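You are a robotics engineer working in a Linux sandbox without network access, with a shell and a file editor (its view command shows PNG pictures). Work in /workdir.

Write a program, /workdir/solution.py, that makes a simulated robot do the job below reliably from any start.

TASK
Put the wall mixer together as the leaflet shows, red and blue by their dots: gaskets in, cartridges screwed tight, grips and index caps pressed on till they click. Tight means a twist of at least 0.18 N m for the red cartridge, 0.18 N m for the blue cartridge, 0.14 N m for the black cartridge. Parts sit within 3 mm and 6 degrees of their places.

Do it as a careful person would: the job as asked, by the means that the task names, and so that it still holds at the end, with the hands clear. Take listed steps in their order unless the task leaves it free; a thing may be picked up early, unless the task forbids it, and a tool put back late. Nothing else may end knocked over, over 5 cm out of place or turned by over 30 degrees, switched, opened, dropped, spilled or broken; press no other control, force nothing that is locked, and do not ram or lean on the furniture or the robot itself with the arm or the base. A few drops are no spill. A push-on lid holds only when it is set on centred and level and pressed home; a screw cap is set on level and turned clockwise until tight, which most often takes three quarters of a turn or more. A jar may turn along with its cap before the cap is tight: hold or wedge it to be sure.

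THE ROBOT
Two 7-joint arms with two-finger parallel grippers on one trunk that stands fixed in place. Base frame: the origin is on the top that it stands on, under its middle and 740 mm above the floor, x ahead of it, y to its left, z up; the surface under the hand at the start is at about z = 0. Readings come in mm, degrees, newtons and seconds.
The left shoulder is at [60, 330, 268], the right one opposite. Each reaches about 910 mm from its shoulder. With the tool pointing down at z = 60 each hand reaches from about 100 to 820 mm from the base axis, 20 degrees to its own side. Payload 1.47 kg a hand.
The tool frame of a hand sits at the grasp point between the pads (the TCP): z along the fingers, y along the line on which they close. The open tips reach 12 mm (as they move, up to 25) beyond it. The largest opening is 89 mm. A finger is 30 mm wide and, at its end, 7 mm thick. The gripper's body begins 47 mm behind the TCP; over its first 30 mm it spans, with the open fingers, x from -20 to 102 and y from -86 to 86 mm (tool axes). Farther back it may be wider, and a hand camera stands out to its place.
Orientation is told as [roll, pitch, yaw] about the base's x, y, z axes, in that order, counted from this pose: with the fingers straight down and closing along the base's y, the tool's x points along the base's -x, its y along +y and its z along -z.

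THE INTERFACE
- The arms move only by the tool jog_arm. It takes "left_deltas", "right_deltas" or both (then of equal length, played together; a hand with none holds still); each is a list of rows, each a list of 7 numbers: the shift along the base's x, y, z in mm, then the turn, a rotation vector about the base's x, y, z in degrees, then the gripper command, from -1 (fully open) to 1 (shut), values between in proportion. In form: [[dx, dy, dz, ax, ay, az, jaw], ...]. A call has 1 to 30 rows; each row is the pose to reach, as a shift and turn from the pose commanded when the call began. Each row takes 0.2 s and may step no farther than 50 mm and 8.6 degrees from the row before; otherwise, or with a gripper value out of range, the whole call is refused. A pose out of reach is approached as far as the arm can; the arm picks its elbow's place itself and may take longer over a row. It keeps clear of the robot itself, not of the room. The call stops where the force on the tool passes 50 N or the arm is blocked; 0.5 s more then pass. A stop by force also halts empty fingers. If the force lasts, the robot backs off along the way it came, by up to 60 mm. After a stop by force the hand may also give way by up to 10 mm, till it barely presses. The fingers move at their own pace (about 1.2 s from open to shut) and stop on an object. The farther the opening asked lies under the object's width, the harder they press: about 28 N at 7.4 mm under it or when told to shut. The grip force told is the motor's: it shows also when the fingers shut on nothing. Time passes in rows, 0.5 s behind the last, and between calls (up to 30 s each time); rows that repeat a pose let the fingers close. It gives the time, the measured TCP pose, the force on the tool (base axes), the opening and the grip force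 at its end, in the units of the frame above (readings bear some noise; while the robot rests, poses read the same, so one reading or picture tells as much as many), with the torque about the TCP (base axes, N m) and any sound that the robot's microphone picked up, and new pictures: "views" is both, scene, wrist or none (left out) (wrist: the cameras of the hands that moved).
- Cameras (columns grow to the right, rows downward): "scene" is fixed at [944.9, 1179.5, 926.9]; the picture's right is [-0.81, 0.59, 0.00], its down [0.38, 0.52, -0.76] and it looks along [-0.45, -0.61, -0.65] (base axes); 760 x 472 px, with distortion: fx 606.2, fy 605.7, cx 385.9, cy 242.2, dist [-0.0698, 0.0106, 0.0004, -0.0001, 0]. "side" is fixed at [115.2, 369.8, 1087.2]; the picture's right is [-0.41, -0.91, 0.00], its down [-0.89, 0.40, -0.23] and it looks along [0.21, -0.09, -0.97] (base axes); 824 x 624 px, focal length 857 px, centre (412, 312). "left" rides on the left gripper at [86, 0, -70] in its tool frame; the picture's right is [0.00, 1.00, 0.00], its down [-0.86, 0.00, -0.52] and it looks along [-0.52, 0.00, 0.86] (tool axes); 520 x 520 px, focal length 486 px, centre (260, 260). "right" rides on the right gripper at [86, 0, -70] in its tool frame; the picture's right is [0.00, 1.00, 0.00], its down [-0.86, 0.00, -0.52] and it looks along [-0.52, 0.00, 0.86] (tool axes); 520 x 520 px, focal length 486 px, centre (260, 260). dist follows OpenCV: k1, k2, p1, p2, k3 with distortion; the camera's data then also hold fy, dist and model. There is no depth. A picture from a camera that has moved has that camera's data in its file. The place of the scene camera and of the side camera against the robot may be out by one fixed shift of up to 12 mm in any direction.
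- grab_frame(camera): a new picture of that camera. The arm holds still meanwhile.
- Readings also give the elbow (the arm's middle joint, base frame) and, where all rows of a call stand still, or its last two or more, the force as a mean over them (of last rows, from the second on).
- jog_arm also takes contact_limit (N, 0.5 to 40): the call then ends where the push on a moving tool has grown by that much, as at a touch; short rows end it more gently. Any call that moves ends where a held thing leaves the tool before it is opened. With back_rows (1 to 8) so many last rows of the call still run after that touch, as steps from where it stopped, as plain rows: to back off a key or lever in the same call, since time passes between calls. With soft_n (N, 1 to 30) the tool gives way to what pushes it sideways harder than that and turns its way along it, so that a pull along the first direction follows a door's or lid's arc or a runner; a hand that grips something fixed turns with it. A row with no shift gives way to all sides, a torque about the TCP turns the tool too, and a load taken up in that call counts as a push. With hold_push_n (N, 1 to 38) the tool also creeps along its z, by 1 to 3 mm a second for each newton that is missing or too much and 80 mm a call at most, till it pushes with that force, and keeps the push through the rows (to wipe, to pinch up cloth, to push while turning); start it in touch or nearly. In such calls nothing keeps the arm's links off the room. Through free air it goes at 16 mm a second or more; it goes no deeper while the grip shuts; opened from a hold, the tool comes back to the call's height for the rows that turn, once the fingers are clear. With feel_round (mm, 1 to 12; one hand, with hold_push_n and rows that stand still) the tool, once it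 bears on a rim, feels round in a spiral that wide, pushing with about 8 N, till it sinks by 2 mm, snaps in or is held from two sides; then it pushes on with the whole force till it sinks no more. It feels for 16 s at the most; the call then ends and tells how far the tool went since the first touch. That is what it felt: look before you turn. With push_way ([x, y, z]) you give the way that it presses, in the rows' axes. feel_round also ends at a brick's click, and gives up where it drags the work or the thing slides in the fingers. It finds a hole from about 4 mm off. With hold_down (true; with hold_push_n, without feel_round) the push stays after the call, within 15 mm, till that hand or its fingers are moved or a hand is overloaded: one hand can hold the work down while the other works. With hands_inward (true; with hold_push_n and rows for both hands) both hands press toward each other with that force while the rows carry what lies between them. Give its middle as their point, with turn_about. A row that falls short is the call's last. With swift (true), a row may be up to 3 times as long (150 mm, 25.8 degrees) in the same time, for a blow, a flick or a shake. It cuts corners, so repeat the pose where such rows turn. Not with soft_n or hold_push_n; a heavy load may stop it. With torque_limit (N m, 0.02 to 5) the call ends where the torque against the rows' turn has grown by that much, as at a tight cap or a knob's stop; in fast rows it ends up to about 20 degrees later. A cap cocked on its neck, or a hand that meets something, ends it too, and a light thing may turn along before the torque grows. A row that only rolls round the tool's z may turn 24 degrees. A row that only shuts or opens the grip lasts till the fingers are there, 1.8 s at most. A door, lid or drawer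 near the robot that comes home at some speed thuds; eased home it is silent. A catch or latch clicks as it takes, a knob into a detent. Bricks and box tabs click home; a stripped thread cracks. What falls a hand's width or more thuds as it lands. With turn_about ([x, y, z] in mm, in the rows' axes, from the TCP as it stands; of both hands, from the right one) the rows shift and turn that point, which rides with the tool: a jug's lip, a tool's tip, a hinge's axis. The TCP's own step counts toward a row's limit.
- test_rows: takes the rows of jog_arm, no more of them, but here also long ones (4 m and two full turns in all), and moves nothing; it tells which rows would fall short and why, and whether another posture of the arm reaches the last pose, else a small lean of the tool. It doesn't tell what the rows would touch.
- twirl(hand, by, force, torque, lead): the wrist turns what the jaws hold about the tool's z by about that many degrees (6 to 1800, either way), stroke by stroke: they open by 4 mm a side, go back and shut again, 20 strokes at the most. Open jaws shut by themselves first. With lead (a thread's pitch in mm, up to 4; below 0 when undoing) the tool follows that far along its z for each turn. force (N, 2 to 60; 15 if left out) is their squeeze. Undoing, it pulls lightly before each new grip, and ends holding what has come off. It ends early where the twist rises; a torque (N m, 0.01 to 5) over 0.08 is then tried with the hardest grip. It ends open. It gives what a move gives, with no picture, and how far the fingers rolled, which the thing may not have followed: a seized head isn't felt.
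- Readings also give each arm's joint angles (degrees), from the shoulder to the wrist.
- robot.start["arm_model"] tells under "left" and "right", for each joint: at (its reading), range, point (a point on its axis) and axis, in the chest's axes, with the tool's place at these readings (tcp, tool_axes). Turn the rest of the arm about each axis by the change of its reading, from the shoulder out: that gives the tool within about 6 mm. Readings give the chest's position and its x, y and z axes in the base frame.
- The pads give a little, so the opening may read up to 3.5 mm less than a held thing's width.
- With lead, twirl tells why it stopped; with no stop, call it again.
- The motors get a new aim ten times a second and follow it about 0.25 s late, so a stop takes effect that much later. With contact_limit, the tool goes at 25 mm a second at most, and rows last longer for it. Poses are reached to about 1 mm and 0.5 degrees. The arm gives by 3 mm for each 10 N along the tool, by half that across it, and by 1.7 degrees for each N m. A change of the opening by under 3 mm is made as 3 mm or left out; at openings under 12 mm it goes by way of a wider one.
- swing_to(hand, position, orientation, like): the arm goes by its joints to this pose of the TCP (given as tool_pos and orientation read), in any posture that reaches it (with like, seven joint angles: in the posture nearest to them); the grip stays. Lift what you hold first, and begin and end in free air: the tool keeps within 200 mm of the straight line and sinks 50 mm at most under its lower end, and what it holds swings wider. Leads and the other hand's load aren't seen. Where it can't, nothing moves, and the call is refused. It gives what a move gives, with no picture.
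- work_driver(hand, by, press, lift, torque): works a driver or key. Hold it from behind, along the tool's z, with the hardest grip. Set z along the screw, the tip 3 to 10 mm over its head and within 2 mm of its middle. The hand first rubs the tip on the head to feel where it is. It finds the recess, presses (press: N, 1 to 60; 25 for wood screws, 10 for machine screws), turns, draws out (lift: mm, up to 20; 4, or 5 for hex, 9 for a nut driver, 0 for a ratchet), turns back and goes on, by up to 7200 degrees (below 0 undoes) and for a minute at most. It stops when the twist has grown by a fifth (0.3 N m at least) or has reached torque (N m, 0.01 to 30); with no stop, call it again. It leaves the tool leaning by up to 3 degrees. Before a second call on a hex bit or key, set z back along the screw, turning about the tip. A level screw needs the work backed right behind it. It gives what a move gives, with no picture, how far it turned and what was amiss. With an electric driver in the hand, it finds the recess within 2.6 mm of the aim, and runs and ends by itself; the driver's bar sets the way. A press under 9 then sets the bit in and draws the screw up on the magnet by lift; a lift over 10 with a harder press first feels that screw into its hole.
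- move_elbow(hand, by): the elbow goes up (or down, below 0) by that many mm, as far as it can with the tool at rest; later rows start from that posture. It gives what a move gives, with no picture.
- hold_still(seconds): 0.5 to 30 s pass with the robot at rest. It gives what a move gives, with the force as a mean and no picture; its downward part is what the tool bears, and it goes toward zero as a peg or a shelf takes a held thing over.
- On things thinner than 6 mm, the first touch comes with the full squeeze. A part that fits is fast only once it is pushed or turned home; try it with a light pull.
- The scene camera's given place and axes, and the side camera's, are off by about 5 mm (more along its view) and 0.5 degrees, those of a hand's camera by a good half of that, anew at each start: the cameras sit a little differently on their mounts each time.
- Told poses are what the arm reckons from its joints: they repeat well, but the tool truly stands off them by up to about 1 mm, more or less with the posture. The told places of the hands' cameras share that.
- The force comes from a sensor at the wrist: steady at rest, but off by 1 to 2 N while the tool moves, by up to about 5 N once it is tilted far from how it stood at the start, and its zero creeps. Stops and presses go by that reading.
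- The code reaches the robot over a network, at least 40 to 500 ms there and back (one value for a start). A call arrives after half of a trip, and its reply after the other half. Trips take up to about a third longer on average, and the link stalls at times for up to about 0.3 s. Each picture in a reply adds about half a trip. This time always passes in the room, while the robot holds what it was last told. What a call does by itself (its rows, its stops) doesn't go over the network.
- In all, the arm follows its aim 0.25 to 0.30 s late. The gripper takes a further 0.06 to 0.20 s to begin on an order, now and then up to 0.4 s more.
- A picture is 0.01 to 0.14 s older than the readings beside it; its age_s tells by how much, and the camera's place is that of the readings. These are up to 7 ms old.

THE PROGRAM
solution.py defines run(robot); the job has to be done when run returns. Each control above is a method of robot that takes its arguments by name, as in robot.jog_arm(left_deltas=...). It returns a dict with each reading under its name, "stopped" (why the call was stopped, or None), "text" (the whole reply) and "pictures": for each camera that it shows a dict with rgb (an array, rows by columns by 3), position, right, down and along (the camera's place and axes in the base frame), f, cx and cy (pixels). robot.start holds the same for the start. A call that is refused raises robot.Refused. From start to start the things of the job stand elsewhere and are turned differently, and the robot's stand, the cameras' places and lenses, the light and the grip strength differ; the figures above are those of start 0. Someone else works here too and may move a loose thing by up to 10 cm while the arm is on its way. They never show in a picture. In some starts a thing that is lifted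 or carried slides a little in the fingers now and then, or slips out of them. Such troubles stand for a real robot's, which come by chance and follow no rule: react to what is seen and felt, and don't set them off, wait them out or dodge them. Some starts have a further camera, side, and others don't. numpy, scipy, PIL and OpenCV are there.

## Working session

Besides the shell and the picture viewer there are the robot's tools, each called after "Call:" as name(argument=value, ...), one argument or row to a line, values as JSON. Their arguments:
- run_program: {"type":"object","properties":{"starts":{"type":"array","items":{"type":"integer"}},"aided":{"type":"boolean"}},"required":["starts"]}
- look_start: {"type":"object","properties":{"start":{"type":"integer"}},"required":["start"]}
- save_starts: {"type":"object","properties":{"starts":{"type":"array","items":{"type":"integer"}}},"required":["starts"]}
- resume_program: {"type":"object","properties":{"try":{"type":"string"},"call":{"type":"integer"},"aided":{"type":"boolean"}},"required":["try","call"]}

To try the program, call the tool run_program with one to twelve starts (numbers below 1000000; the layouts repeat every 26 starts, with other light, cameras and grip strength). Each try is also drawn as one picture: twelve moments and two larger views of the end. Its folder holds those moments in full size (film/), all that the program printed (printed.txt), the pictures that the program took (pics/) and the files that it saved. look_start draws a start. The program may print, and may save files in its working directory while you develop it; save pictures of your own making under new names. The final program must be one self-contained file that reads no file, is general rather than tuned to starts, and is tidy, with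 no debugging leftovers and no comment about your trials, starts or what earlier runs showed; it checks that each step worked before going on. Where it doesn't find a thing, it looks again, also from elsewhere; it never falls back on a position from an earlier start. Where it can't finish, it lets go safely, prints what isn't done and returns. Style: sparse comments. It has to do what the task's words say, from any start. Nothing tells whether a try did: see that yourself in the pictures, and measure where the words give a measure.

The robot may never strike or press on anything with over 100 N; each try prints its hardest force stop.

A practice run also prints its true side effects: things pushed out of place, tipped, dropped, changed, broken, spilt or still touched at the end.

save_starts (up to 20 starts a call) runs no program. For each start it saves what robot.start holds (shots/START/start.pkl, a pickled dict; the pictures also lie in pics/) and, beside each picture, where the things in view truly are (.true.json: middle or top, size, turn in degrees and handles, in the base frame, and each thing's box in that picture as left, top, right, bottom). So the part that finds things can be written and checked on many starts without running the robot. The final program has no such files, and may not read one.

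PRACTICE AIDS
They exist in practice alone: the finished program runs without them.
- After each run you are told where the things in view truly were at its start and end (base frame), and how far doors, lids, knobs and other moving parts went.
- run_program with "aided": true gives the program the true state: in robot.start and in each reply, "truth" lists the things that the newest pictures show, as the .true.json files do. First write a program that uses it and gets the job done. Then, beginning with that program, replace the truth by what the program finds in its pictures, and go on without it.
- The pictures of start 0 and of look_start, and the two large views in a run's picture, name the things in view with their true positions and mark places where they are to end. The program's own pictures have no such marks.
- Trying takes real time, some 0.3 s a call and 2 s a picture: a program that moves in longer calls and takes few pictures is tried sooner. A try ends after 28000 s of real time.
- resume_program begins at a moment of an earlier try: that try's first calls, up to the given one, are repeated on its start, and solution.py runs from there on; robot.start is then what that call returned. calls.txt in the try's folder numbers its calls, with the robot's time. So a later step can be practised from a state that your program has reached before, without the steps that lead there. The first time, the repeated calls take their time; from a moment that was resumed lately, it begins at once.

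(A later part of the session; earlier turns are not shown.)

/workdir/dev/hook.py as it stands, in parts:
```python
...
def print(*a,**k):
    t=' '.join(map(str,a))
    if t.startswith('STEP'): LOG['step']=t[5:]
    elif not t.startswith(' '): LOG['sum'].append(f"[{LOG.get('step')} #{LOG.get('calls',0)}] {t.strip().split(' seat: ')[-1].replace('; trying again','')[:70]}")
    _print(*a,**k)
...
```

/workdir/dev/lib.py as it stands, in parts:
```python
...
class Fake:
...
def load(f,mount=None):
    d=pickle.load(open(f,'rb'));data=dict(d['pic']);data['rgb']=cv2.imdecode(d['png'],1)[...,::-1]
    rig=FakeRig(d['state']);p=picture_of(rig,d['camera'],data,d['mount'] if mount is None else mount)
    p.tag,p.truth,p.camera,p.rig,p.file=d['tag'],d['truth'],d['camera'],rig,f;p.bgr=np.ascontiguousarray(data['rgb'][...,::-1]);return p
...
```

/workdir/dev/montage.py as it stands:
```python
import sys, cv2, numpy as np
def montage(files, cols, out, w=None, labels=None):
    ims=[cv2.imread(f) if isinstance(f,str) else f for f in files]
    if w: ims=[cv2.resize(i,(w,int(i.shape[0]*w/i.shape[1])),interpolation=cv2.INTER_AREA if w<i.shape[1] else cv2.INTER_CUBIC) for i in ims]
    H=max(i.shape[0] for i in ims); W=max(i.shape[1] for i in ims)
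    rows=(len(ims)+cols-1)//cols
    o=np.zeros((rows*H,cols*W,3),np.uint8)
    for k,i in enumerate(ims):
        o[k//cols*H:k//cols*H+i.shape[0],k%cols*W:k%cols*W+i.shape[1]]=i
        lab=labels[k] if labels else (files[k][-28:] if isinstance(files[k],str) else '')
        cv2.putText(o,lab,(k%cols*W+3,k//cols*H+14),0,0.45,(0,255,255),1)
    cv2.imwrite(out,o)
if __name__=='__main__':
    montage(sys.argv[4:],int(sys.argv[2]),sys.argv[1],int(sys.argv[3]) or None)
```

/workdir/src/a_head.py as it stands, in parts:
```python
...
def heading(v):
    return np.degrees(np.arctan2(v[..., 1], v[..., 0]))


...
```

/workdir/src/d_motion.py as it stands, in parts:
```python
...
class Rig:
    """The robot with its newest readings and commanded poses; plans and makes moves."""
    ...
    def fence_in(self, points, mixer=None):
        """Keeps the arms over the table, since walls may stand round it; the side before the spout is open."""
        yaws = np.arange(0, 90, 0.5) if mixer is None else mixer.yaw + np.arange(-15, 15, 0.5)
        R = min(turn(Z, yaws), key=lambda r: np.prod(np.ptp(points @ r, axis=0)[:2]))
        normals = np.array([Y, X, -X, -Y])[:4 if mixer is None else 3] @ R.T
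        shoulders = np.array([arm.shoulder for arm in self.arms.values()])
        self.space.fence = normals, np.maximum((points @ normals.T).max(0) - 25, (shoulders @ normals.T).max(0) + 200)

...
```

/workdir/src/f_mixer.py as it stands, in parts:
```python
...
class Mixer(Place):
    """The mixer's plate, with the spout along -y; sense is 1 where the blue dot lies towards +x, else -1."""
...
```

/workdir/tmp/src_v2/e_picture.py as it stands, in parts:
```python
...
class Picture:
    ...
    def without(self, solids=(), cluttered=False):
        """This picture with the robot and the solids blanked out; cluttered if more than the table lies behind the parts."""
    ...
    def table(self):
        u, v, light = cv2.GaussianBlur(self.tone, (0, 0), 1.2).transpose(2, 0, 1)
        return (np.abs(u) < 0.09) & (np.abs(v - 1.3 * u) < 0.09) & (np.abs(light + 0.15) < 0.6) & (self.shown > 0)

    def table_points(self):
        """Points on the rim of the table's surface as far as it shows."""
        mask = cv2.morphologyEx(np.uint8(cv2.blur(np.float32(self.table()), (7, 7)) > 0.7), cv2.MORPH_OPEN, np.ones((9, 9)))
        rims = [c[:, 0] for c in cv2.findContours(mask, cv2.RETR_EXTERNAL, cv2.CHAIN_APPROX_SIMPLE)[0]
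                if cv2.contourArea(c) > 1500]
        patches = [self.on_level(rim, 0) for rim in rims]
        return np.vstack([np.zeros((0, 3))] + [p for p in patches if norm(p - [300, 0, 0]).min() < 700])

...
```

View /workdir/tmp/m.png

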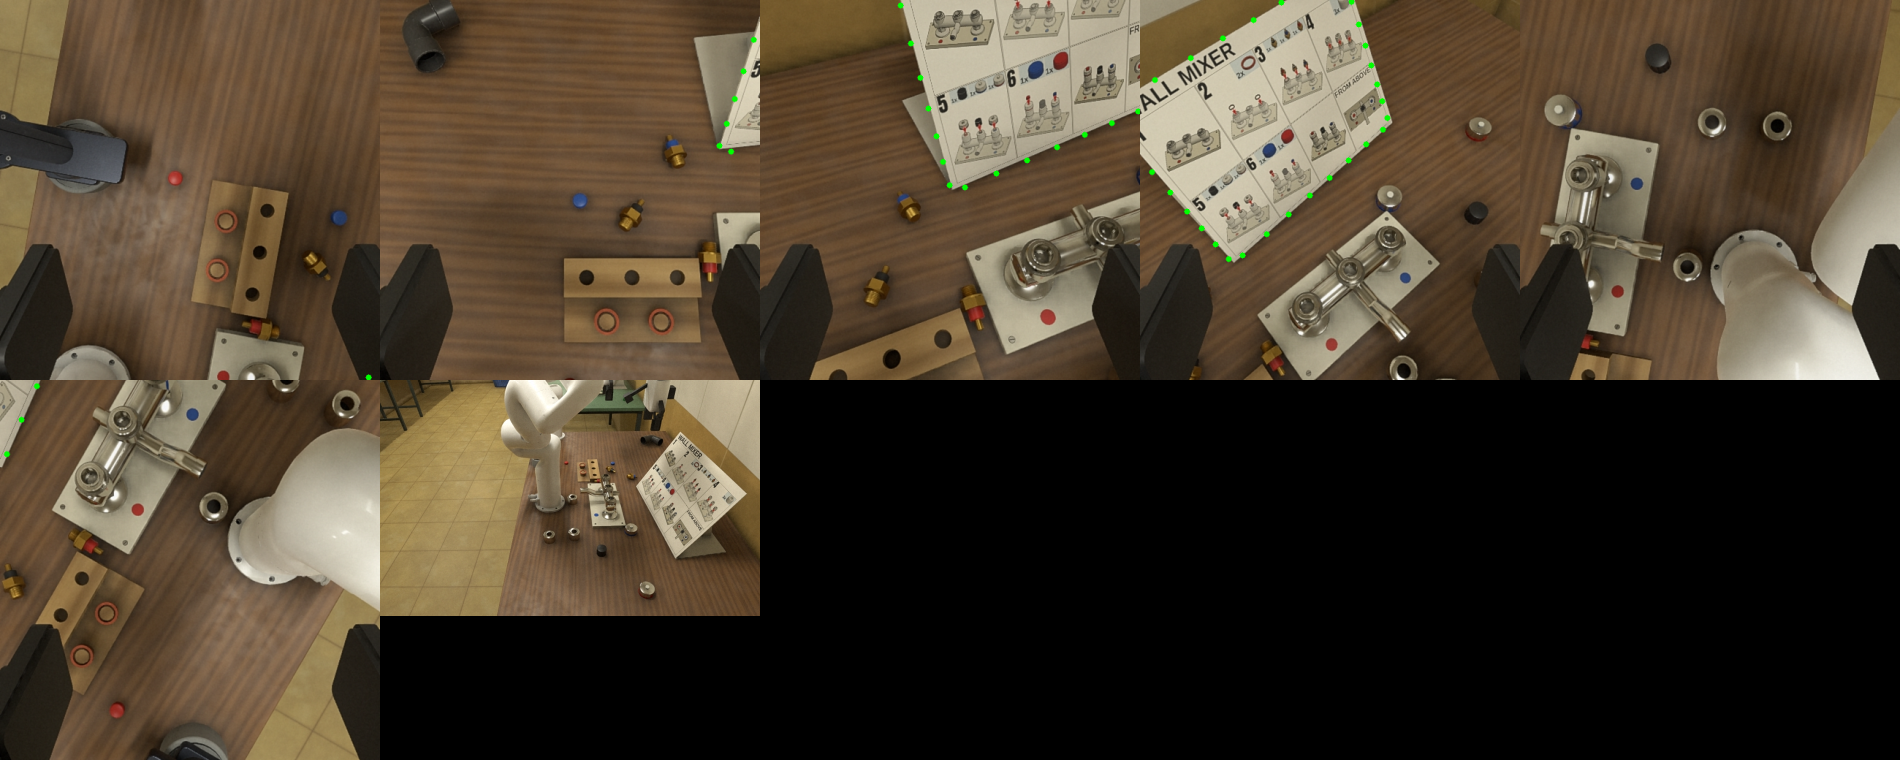

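```bash
cd /workdir && cat > dev/t_fence.py <<'EOF'
from lib import *
ims=[];seen=set();names=[]
for d in sorted(glob.glob('/workdir/runs/0*_start*'),reverse=True):
    n=d.split('start')[1]
    fs=sorted(glob.glob(d+'/x_*.pkl'))
    if n in seen or len(fs)<6: continue
    try:
        p=load(fs[0]);m=pickle.load(open(fs[5],'rb'))['mixer']
    except Exception: continue
    if p.camera!='scene': continue
    seen.add(n);s=p.without();rim=s.table_points();rig=Rig(Fake(0))
    rig.fence_in(rim);f0=rig.space.fence
    rig.fence_in(rim,Mixer(*m));N,o=rig.space.fence
    print(n,p.brown,'first',(f0[1]-f0[0]@Mixer(*m).p).round(),'from mixer',(o-N@Mixer(*m).p).round(),'yaw %.1f'%(heading(N[1])-m[2]))
    if n in sys.argv[1:]:
        im=p.bgr.copy();im[s.table()]//=2;im[s.table(),1]+=80
        ims+=[p.bgr,im]
if ims: montage(ims,2,'/workdir/tmp/m.png',760)
EOF
./py dev/t_fence.py 53 27
```

```text
58 [0.19 0.21 4.5 ] first [885. 473. 433. 726.] from mixer [471. 727. 884.] yaw 0.5
57 [0.41 0.46 4.36] first [481. 686. 840. 473.] from mixer [472. 839. 686.] yaw -0.0
56 [0.24 0.31 4.25] first [426. 546. 784. 468.] from mixer [470. 785. 545.] yaw -0.5
55 [0.27 0.31 4.38] first [881. 476. 436. 715.] from mixer [475. 716. 880.] yaw 0.0
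54 [0.31 0.44 4.46] first [889. 407. 456. 623.] from mixer [458. 888. 623.] yaw 0.0
53 [0.15 0.45 4.86] first [2427.  587.  836.  224.] from mixer [ -27.  611. 1772.] yaw -12.0
36 [0.29 0.37 4.41] first [428. 708. 791. 477.] from mixer [475. 790. 709.] yaw -0.5
26 [0.27 0.3  4.37] first [480. 644. 840. 468.] from mixer [467. 840. 644.] yaw 0.0
41 [0.33 0.4  4.33] first [477. 636. 842. 470.] from mixer [470. 842. 636.] yaw -0.5
40 [0.3  0.34 4.18] first [473. 733. 888. 458.] from mixer [460. 888. 732.] yaw -1.0
39 [0.2  0.23 4.28] first [436. 878. 730. 480.] from mixer [479. 731. 878.] yaw -0.5
38 [0.32 0.36 4.09] first [475. 622. 831. 472.] from mixer [471. 830. 622.] yaw -1.5
37 [0.32 0.42 4.41] first [480. 700. 840. 449.] from mixer [449. 840. 700.] yaw -1.0
35 [0.26 0.29 4.44] first [435. 876. 723. 472.] from mixer [473. 723. 877.] yaw 0.0
29 [0.29 0.32 4.48] first [880. 473. 434. 727.] from mixer [474. 725. 881.] yaw 0.0
34 [0.24 0.35 4.34] first [483. 722. 897. 488.] from mixer [487. 898. 721.] yaw 1.0
33 [0.25 0.33 4.34] first [434. 690. 889. 495.] from mixer [497. 890. 689.] yaw 1.0
32 [0.22 0.25 4.21] first [877. 467. 430. 696.] from mixer [466. 694. 879.] yaw 0.5
31 [0.28 0.4  4.33] first [473. 722. 837. 470.] from mixer [471. 838. 722.] yaw -1.0
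30 [0.27 0.3  4.43] first [430. 739. 791. 468.] from mixer [467. 791. 739.] yaw 1.0
28 [0.31 0.4  4.57] first [886. 423. 451. 574.] from mixer [453. 885. 574.] yaw 0.5
27 [0.23 0.33 4.24] first [877. 461. 431. 523.] from mixer [464. 521. 875.] yaw -0.5
4 [0.32 0.39 4.35] first [429. 639. 793. 459.] from mixer [457. 792. 641.] yaw 0.0
15 [0.34 0.44 4.44] first [479. 739. 839. 461.] from mixer [461. 839. 739.] yaw 0.0
14 [0.27 0.37 4.37] first [477. 724. 895. 466.] from mixer [468. 896. 722.] yaw -0.5
13 [0.25 0.27 4.41] first [882. 472. 434. 554.] from mixer [472. 553. 882.] yaw 0.5
12 [0.27 0.39 4.22] first [479. 541. 843. 464.] from mixer [464. 843. 540.] yaw 0.5
11 [0.27 0.35 4.31] first [480. 717. 837. 454.] from mixer [457. 838. 715.] yaw -0.5
0 [0.32 0.41 4.28] first [487. 626. 844. 488.] from mixer [489. 844. 625.] yaw 0.5
9 [0.26 0.28 4.39] first [876. 481. 429. 732.] from mixer [481. 732. 876.] yaw 0.0
8 [0.29 0.35 4.43] first [479. 665. 892. 478.] from mixer [479. 892. 665.] yaw 0.0
7 [0.33 0.39 4.26] first [433. 601. 895. 471.] from mixer [470. 895. 602.] yaw 0.0
5 [0.3  0.31 4.42] first [477. 737. 840. 482.] from mixer [481. 841. 736.] yaw -0.5
2 [0.34 0.42 4.36] first [892. 409. 471. 601.] from mixer [473. 891. 601.] yaw -0.5
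10 [0.31 0.36 4.29] first [434. 526. 795. 498.] from mixer [497. 794. 526.] yaw 0.5
6 [0.27 0.32 4.41] first [881. 482. 434. 718.] from mixer [483. 718. 881.] yaw 0.0
3 [0.27 0.41 4.25] first [433. 880. 721. 467.] from mixer [467. 721. 880.] yaw -0.5
1 [0.28 0.35 4.39] first [885. 462. 434. 550.] from mixer [462. 550. 885.] yaw 0.5
```

View /workdir/tmp/m.png

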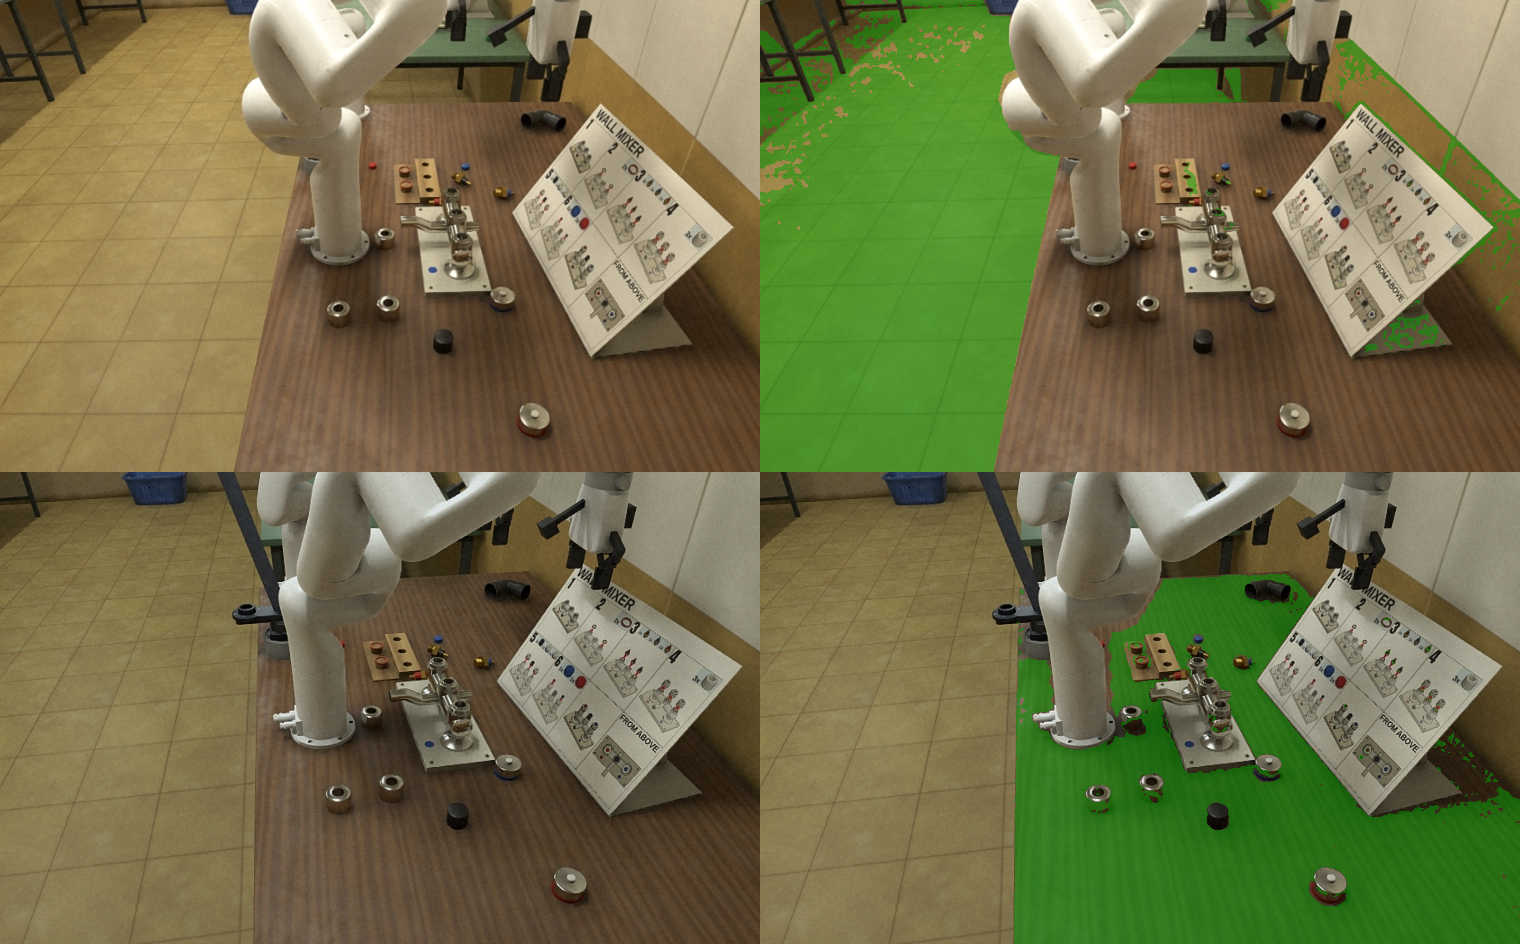

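```bash
cd /workdir && wc -l src/*.py && cat src/e_picture.py && cat dev/t_fence.py
```

```text
   83 src/a_head.py
  101 src/b_arm.py
   49 src/c_space.py
  283 src/d_motion.py
  159 src/e_picture.py
   94 src/f_mixer.py
  244 src/f_parts.py
   56 src/f_things.py
   39 src/g_look.py
  209 src/h_table.py
  296 src/i_handle.py
  240 src/j_job.py
 1853 total


# Pictures

PLAIN, RED, BLUE, BRASS, FIBRE, BRIGHT, BLACK, DARK, HOLLOW, WOOD, TINT = range(11)


def ramp(values, low, high):
    return np.clip((values - low) / (high - low), 0, 1)


def classify(tone):
    """How well each pixel fits each kind of surface."""
    u, v, light = tone.transpose(2, 0, 1)
    red = ramp(u - 0.3 * v, 0.36, 0.56)
    blue = ramp(v, -0.34, -0.52)
    brass = ramp(v - 0.8 * u, 0.22, 0.4)
    fibre = ramp(u - 0.5 * v, 0.13, 0.22) * ramp(u, 0.7, 0.5)
    grey = ramp(u, -0.07, -0.14) * (1 - blue)
    plain = 1 - np.max([red, blue, brass, fibre, grey], 0)
    wood = ramp(v - 1.3 * u, 0.03, 0.1) * ramp(light, -0.1, 0.15) * plain
    tint = np.maximum(ramp(u - 0.3 * v, 0.12, 0.3), ramp(v, -0.26, -0.42))
    dark = ramp(light, -0.1, -0.5)
    return np.dstack([plain, red, blue, brass, fibre, grey * ramp(light, -0.3, 0.1), grey * ramp(light, 0.4, 0),
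                      dark, np.maximum(grey, dark), wood, tint])


def edge_field(image, faint):
    """The direction of the edges as doubled angles; faint edges count less."""
    dx, dy = [cv2.Sobel(np.float32(image), -1, *order, scale=1 / 8) for order in ((1, 0), (0, 1))]
    field = np.dstack([(dx * dx - dy * dy).sum(2), (2 * dx * dy).sum(2)])
    return field / (norm(field)[..., None] + faint ** 2)


class Picture:
    """A picture with its camera's geometry; colours are told as log ratios to the table's colour."""

    def __init__(self, data, mount=np.zeros(6)):
        self.told = (np.array(data["position"], float),
                     Rotation.from_matrix(np.array([data["right"], data["down"], data["along"]]).T).as_matrix())
        self.focal = np.array([data["f"], data.get("fy", data["f"])])
        self.middle = np.array([data["cx"], data["cy"]]) - 0.5
        self.k1, self.k2 = data.get("dist", (0, 0))[:2]
        self.remount(mount)
        self.rgb = cv2.GaussianBlur(np.asarray(data["rgb"], np.float32), (0, 0), 0.8)
        self.shown, self.robot, self.cluttered = np.ones(self.rgb.shape[:2], np.uint8), [], False
        r, g, b = np.log(self.rgb + 4).transpose(2, 0, 1)
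        tone = np.dstack([r - g, g - b, (r + g + b) / 3])
        sample, brown = tone[::4, ::4].reshape(-1, 3), np.array([0.28, 0.34, 4.3])
        for span in (0.15, 0.1, 0.08, 0.06, 0.06):
            near = (np.abs(sample - brown) < [span, 1.3 * span, 0.6]).all(1)
            if near.sum() > 200:
                brown = np.median(sample[near], 0)
        self.brown, self.tone = brown, tone - brown.astype(np.float32)
        self.classes = classify(self.tone)

    def remount(self, mount):
        p, R = self.told
        self.p, self.R = p + R @ mount[:3], R @ Rotation.from_rotvec(mount[3:], degrees=True).as_matrix()
        return self

    def stretch(self, n):
        r2 = np.minimum((n * n).sum(-1, keepdims=True), 2)
        return 1 + self.k1 * r2 + self.k2 * r2 * r2

    def project(self, points):
        q = (points - self.p) @ self.R
        n = q[..., :2] / np.maximum(q[..., 2:], 1)
        return n * self.stretch(n) * self.focal + self.middle

    def rays(self, pixels):
        n = bent = (pixels - self.middle) / self.focal
        for _ in range(4):
            n = bent / self.stretch(n)
        return unit(np.concatenate([n, np.ones(n.shape[:-1] + (1,))], -1) @ self.R.T)

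    def on_level(self, pixels, z):
        rays = self.rays(pixels)
        return self.p + rays * (z - self.p[2]) / np.minimum(rays[..., 2:], -1e-3)

    def scale(self, point):
        """Pixels to the millimetre at this point."""
        return self.focal[0] / np.maximum((point - self.p) @ self.R[:, 2], 1)

    def read(self, image, points, outside=0.0):
        """The image's values where these points show."""
        u, v = np.moveaxis(np.rint(self.project(points)).astype(int), -1, 0)
        rows, columns = self.shown.shape
        i, j = np.clip(v, 0, rows - 1), np.clip(u, 0, columns - 1)
        shows = (i == v) & (j == u) & (self.shown[i, j] > 0)
        return np.where(shows[..., None] if image.ndim == 3 else shows, image[i, j], outside)

    def edges(self, points, tangents, reach, sides=None):
        """Seeks edges across an outline, between the surfaces at its two sides; gives pixels, normals and merits."""
        pixels = self.project(points)
        normals = unit(self.project(points + 0.2 * tangents) - pixels) @ [[0, 1], [-1, 0]]
        steps, each = np.arange(-int(2 * reach) - 4, int(2 * reach) + 5) / 2, np.arange(len(points))
        line = np.float32(pixels[:, None] + steps[:, None] * normals[:, None])
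        rgb = cv2.remap(self.rgb, line, None, cv2.INTER_LINEAR, borderMode=cv2.BORDER_REPLICATE)
        slope = norm(rgb[:, 5:-1] - rgb[:, 1:-5])
        before, here, after = slope[:, :-2], slope[:, 1:-1], slope[:, 2:]
        merit = np.sqrt(here / (norm(rgb[:, 4:-4]) + 25)) * (here >= before) * (here >= after)
        shown = cv2.remap(self.shown, line, None, cv2.INTER_NEAREST)
        merit *= shown[:, 8:] * shown[:, :-8] * self.read(self.shown, points)[:, None]
        if sides is not None:
            u, v = np.clip(np.rint(line).astype(int), 0, np.array(self.shown.shape[::-1]) - 1).transpose(2, 0, 1)
            leaning = self.classes[v, u, sides[1][:, None]] - self.classes[v, u, sides[0][:, None]]
            merit *= np.clip(leaning[:, 8:] - leaning[:, :-8], 0.05, 1)
        best = each, np.argmax(merit * (1 - 0.4 * (steps[4:-4] / reach) ** 2), 1)
        shifts = steps[4:-4] + 0.25 * np.clip((before - after) / np.minimum(before - 2 * here + after, -1e-6), -1, 1)
        return pixels + shifts[best][:, None] * normals, normals, merit[best]

    def without(self, solids=(), cluttered=False):
        """This picture with the robot and the solids blanked out; cluttered if more than the table lies behind the parts."""
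        picture = copy.copy(self)
        picture.shown, picture.cluttered = np.ones_like(self.shown), cluttered
        for corners in self.robot + [(grid(*np.outer(half + 1, [-1, 1]))[:, None] + radius * ring(12)).reshape(-1, 3) @ R.T + centre
                                     for centre, R, half, radius, _ in solids]:
            cloud = np.linspace(corners[:, None], corners[::len(corners) // 9 + 1], 12).reshape(-1, 3)
            cloud = cloud[(cloud - self.p) @ self.R[:, 2] > 10]
            if len(cloud):
                cv2.fillConvexPoly(picture.shown, cv2.convexHull(np.int32(self.project(cloud))), 0)
        return picture

    def table(self):
        u, v, light = cv2.GaussianBlur(self.tone, (0, 0), 1.2).transpose(2, 0, 1)
        return (np.abs(u) < 0.09) & (np.abs(v - 1.3 * u) < 0.09) & (np.abs(light + 0.15) < 0.6) & (self.shown > 0)

    def table_points(self):
        """Points on the rim of the table's surface as far as it shows."""
        mask = cv2.morphologyEx(np.uint8(cv2.blur(np.float32(self.table()), (7, 7)) > 0.7), cv2.MORPH_OPEN, np.ones((9, 9)))
        rims = [c[:, 0] for c in cv2.findContours(mask, cv2.RETR_EXTERNAL, cv2.CHAIN_APPROX_SIMPLE)[0]
                if cv2.contourArea(c) > 1500]
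        patches = [self.on_level(rim, 0) for rim in rims]
        return np.vstack([np.zeros((0, 3))] + [p for p in patches if norm(p - [300, 0, 0]).min() < 700])

    def spots(self, surface, diameter, z, least=0.15):
        """Places at height z where a patch of this surface, or else of anything but table, stands out."""
        size = max(3, int(diameter * self.scale(self.on_level(self.middle, z)))) // 2 * 2 + 1
        share = np.float32(self.classes[..., surface] if surface else ~self.table()) * self.shown
        contrast = cv2.blur(share, (size, size)) - cv2.blur(share, (2 * size + 1, 2 * size + 1))
        contrast = cv2.GaussianBlur(contrast, (0, 0), size / 6)
        rows, columns = np.nonzero((contrast == maximum_filter(contrast, size)) & (contrast > least))
        return self.on_level(np.c_[columns, rows][np.argsort(-contrast[rows, columns])[:10]], z)


def picture_of(rig, camera, data, mount=np.zeros(6)):
    """Makes a Picture that knows where the robot stood."""
    picture = Picture(data, mount)
    sphere = unit(grid([-1, 0, 1], [-1, 0, 1], [-1, 0, 1]))
    for hand in HANDS:
        width, (p, R) = rig.width(hand), rig.pose(hand)
        (centres,), radii, link = rig.arms[hand].balls(rig.joints(hand)[None], hand_balls(width))
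        apart = (link < 6) | (hand != camera)
        picture.robot += [centre + (radius + 9) * sphere for centre, radius in zip(centres[apart], radii[apart])]
        for side in (-1, 1) if hand == camera else ():
            for finger in (grid([-16, 16], [-0.7, 8], [-50, 1]), grid([-10, 10], [0, 16], [-50, -9])):
                picture.robot.append((finger + [0, width / 2, tip(width)]) * [1, side, 1] @ R.T + p)
    return picture
from lib import *
ims=[];seen=set();names=[]
for d in sorted(glob.glob('/workdir/runs/0*_start*'),reverse=True):
    n=d.split('start')[1]
    fs=sorted(glob.glob(d+'/x_*.pkl'))
    if n in seen or len(fs)<6: continue
    try:
        p=load(fs[0]);m=pickle.load(open(fs[5],'rb'))['mixer']
    except Exception: continue
    if p.camera!='scene': continue
    seen.add(n);s=p.without();rim=s.table_points();rig=Rig(Fake(0))
    rig.fence_in(rim);f0=rig.space.fence
    rig.fence_in(rim,Mixer(*m));N,o=rig.space.fence
    print(n,p.brown,'first',(f0[1]-f0[0]@Mixer(*m).p).round(),'from mixer',(o-N@Mixer(*m).p).round(),'yaw %.1f'%(heading(N[1])-m[2]))
    if n in sys.argv[1:]:
        im=p.bgr.copy();im[s.table()]//=2;im[s.table(),1]+=80
        ims+=[p.bgr,im]
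if ims: montage(ims,2,'/workdir/tmp/m.png',760)
```

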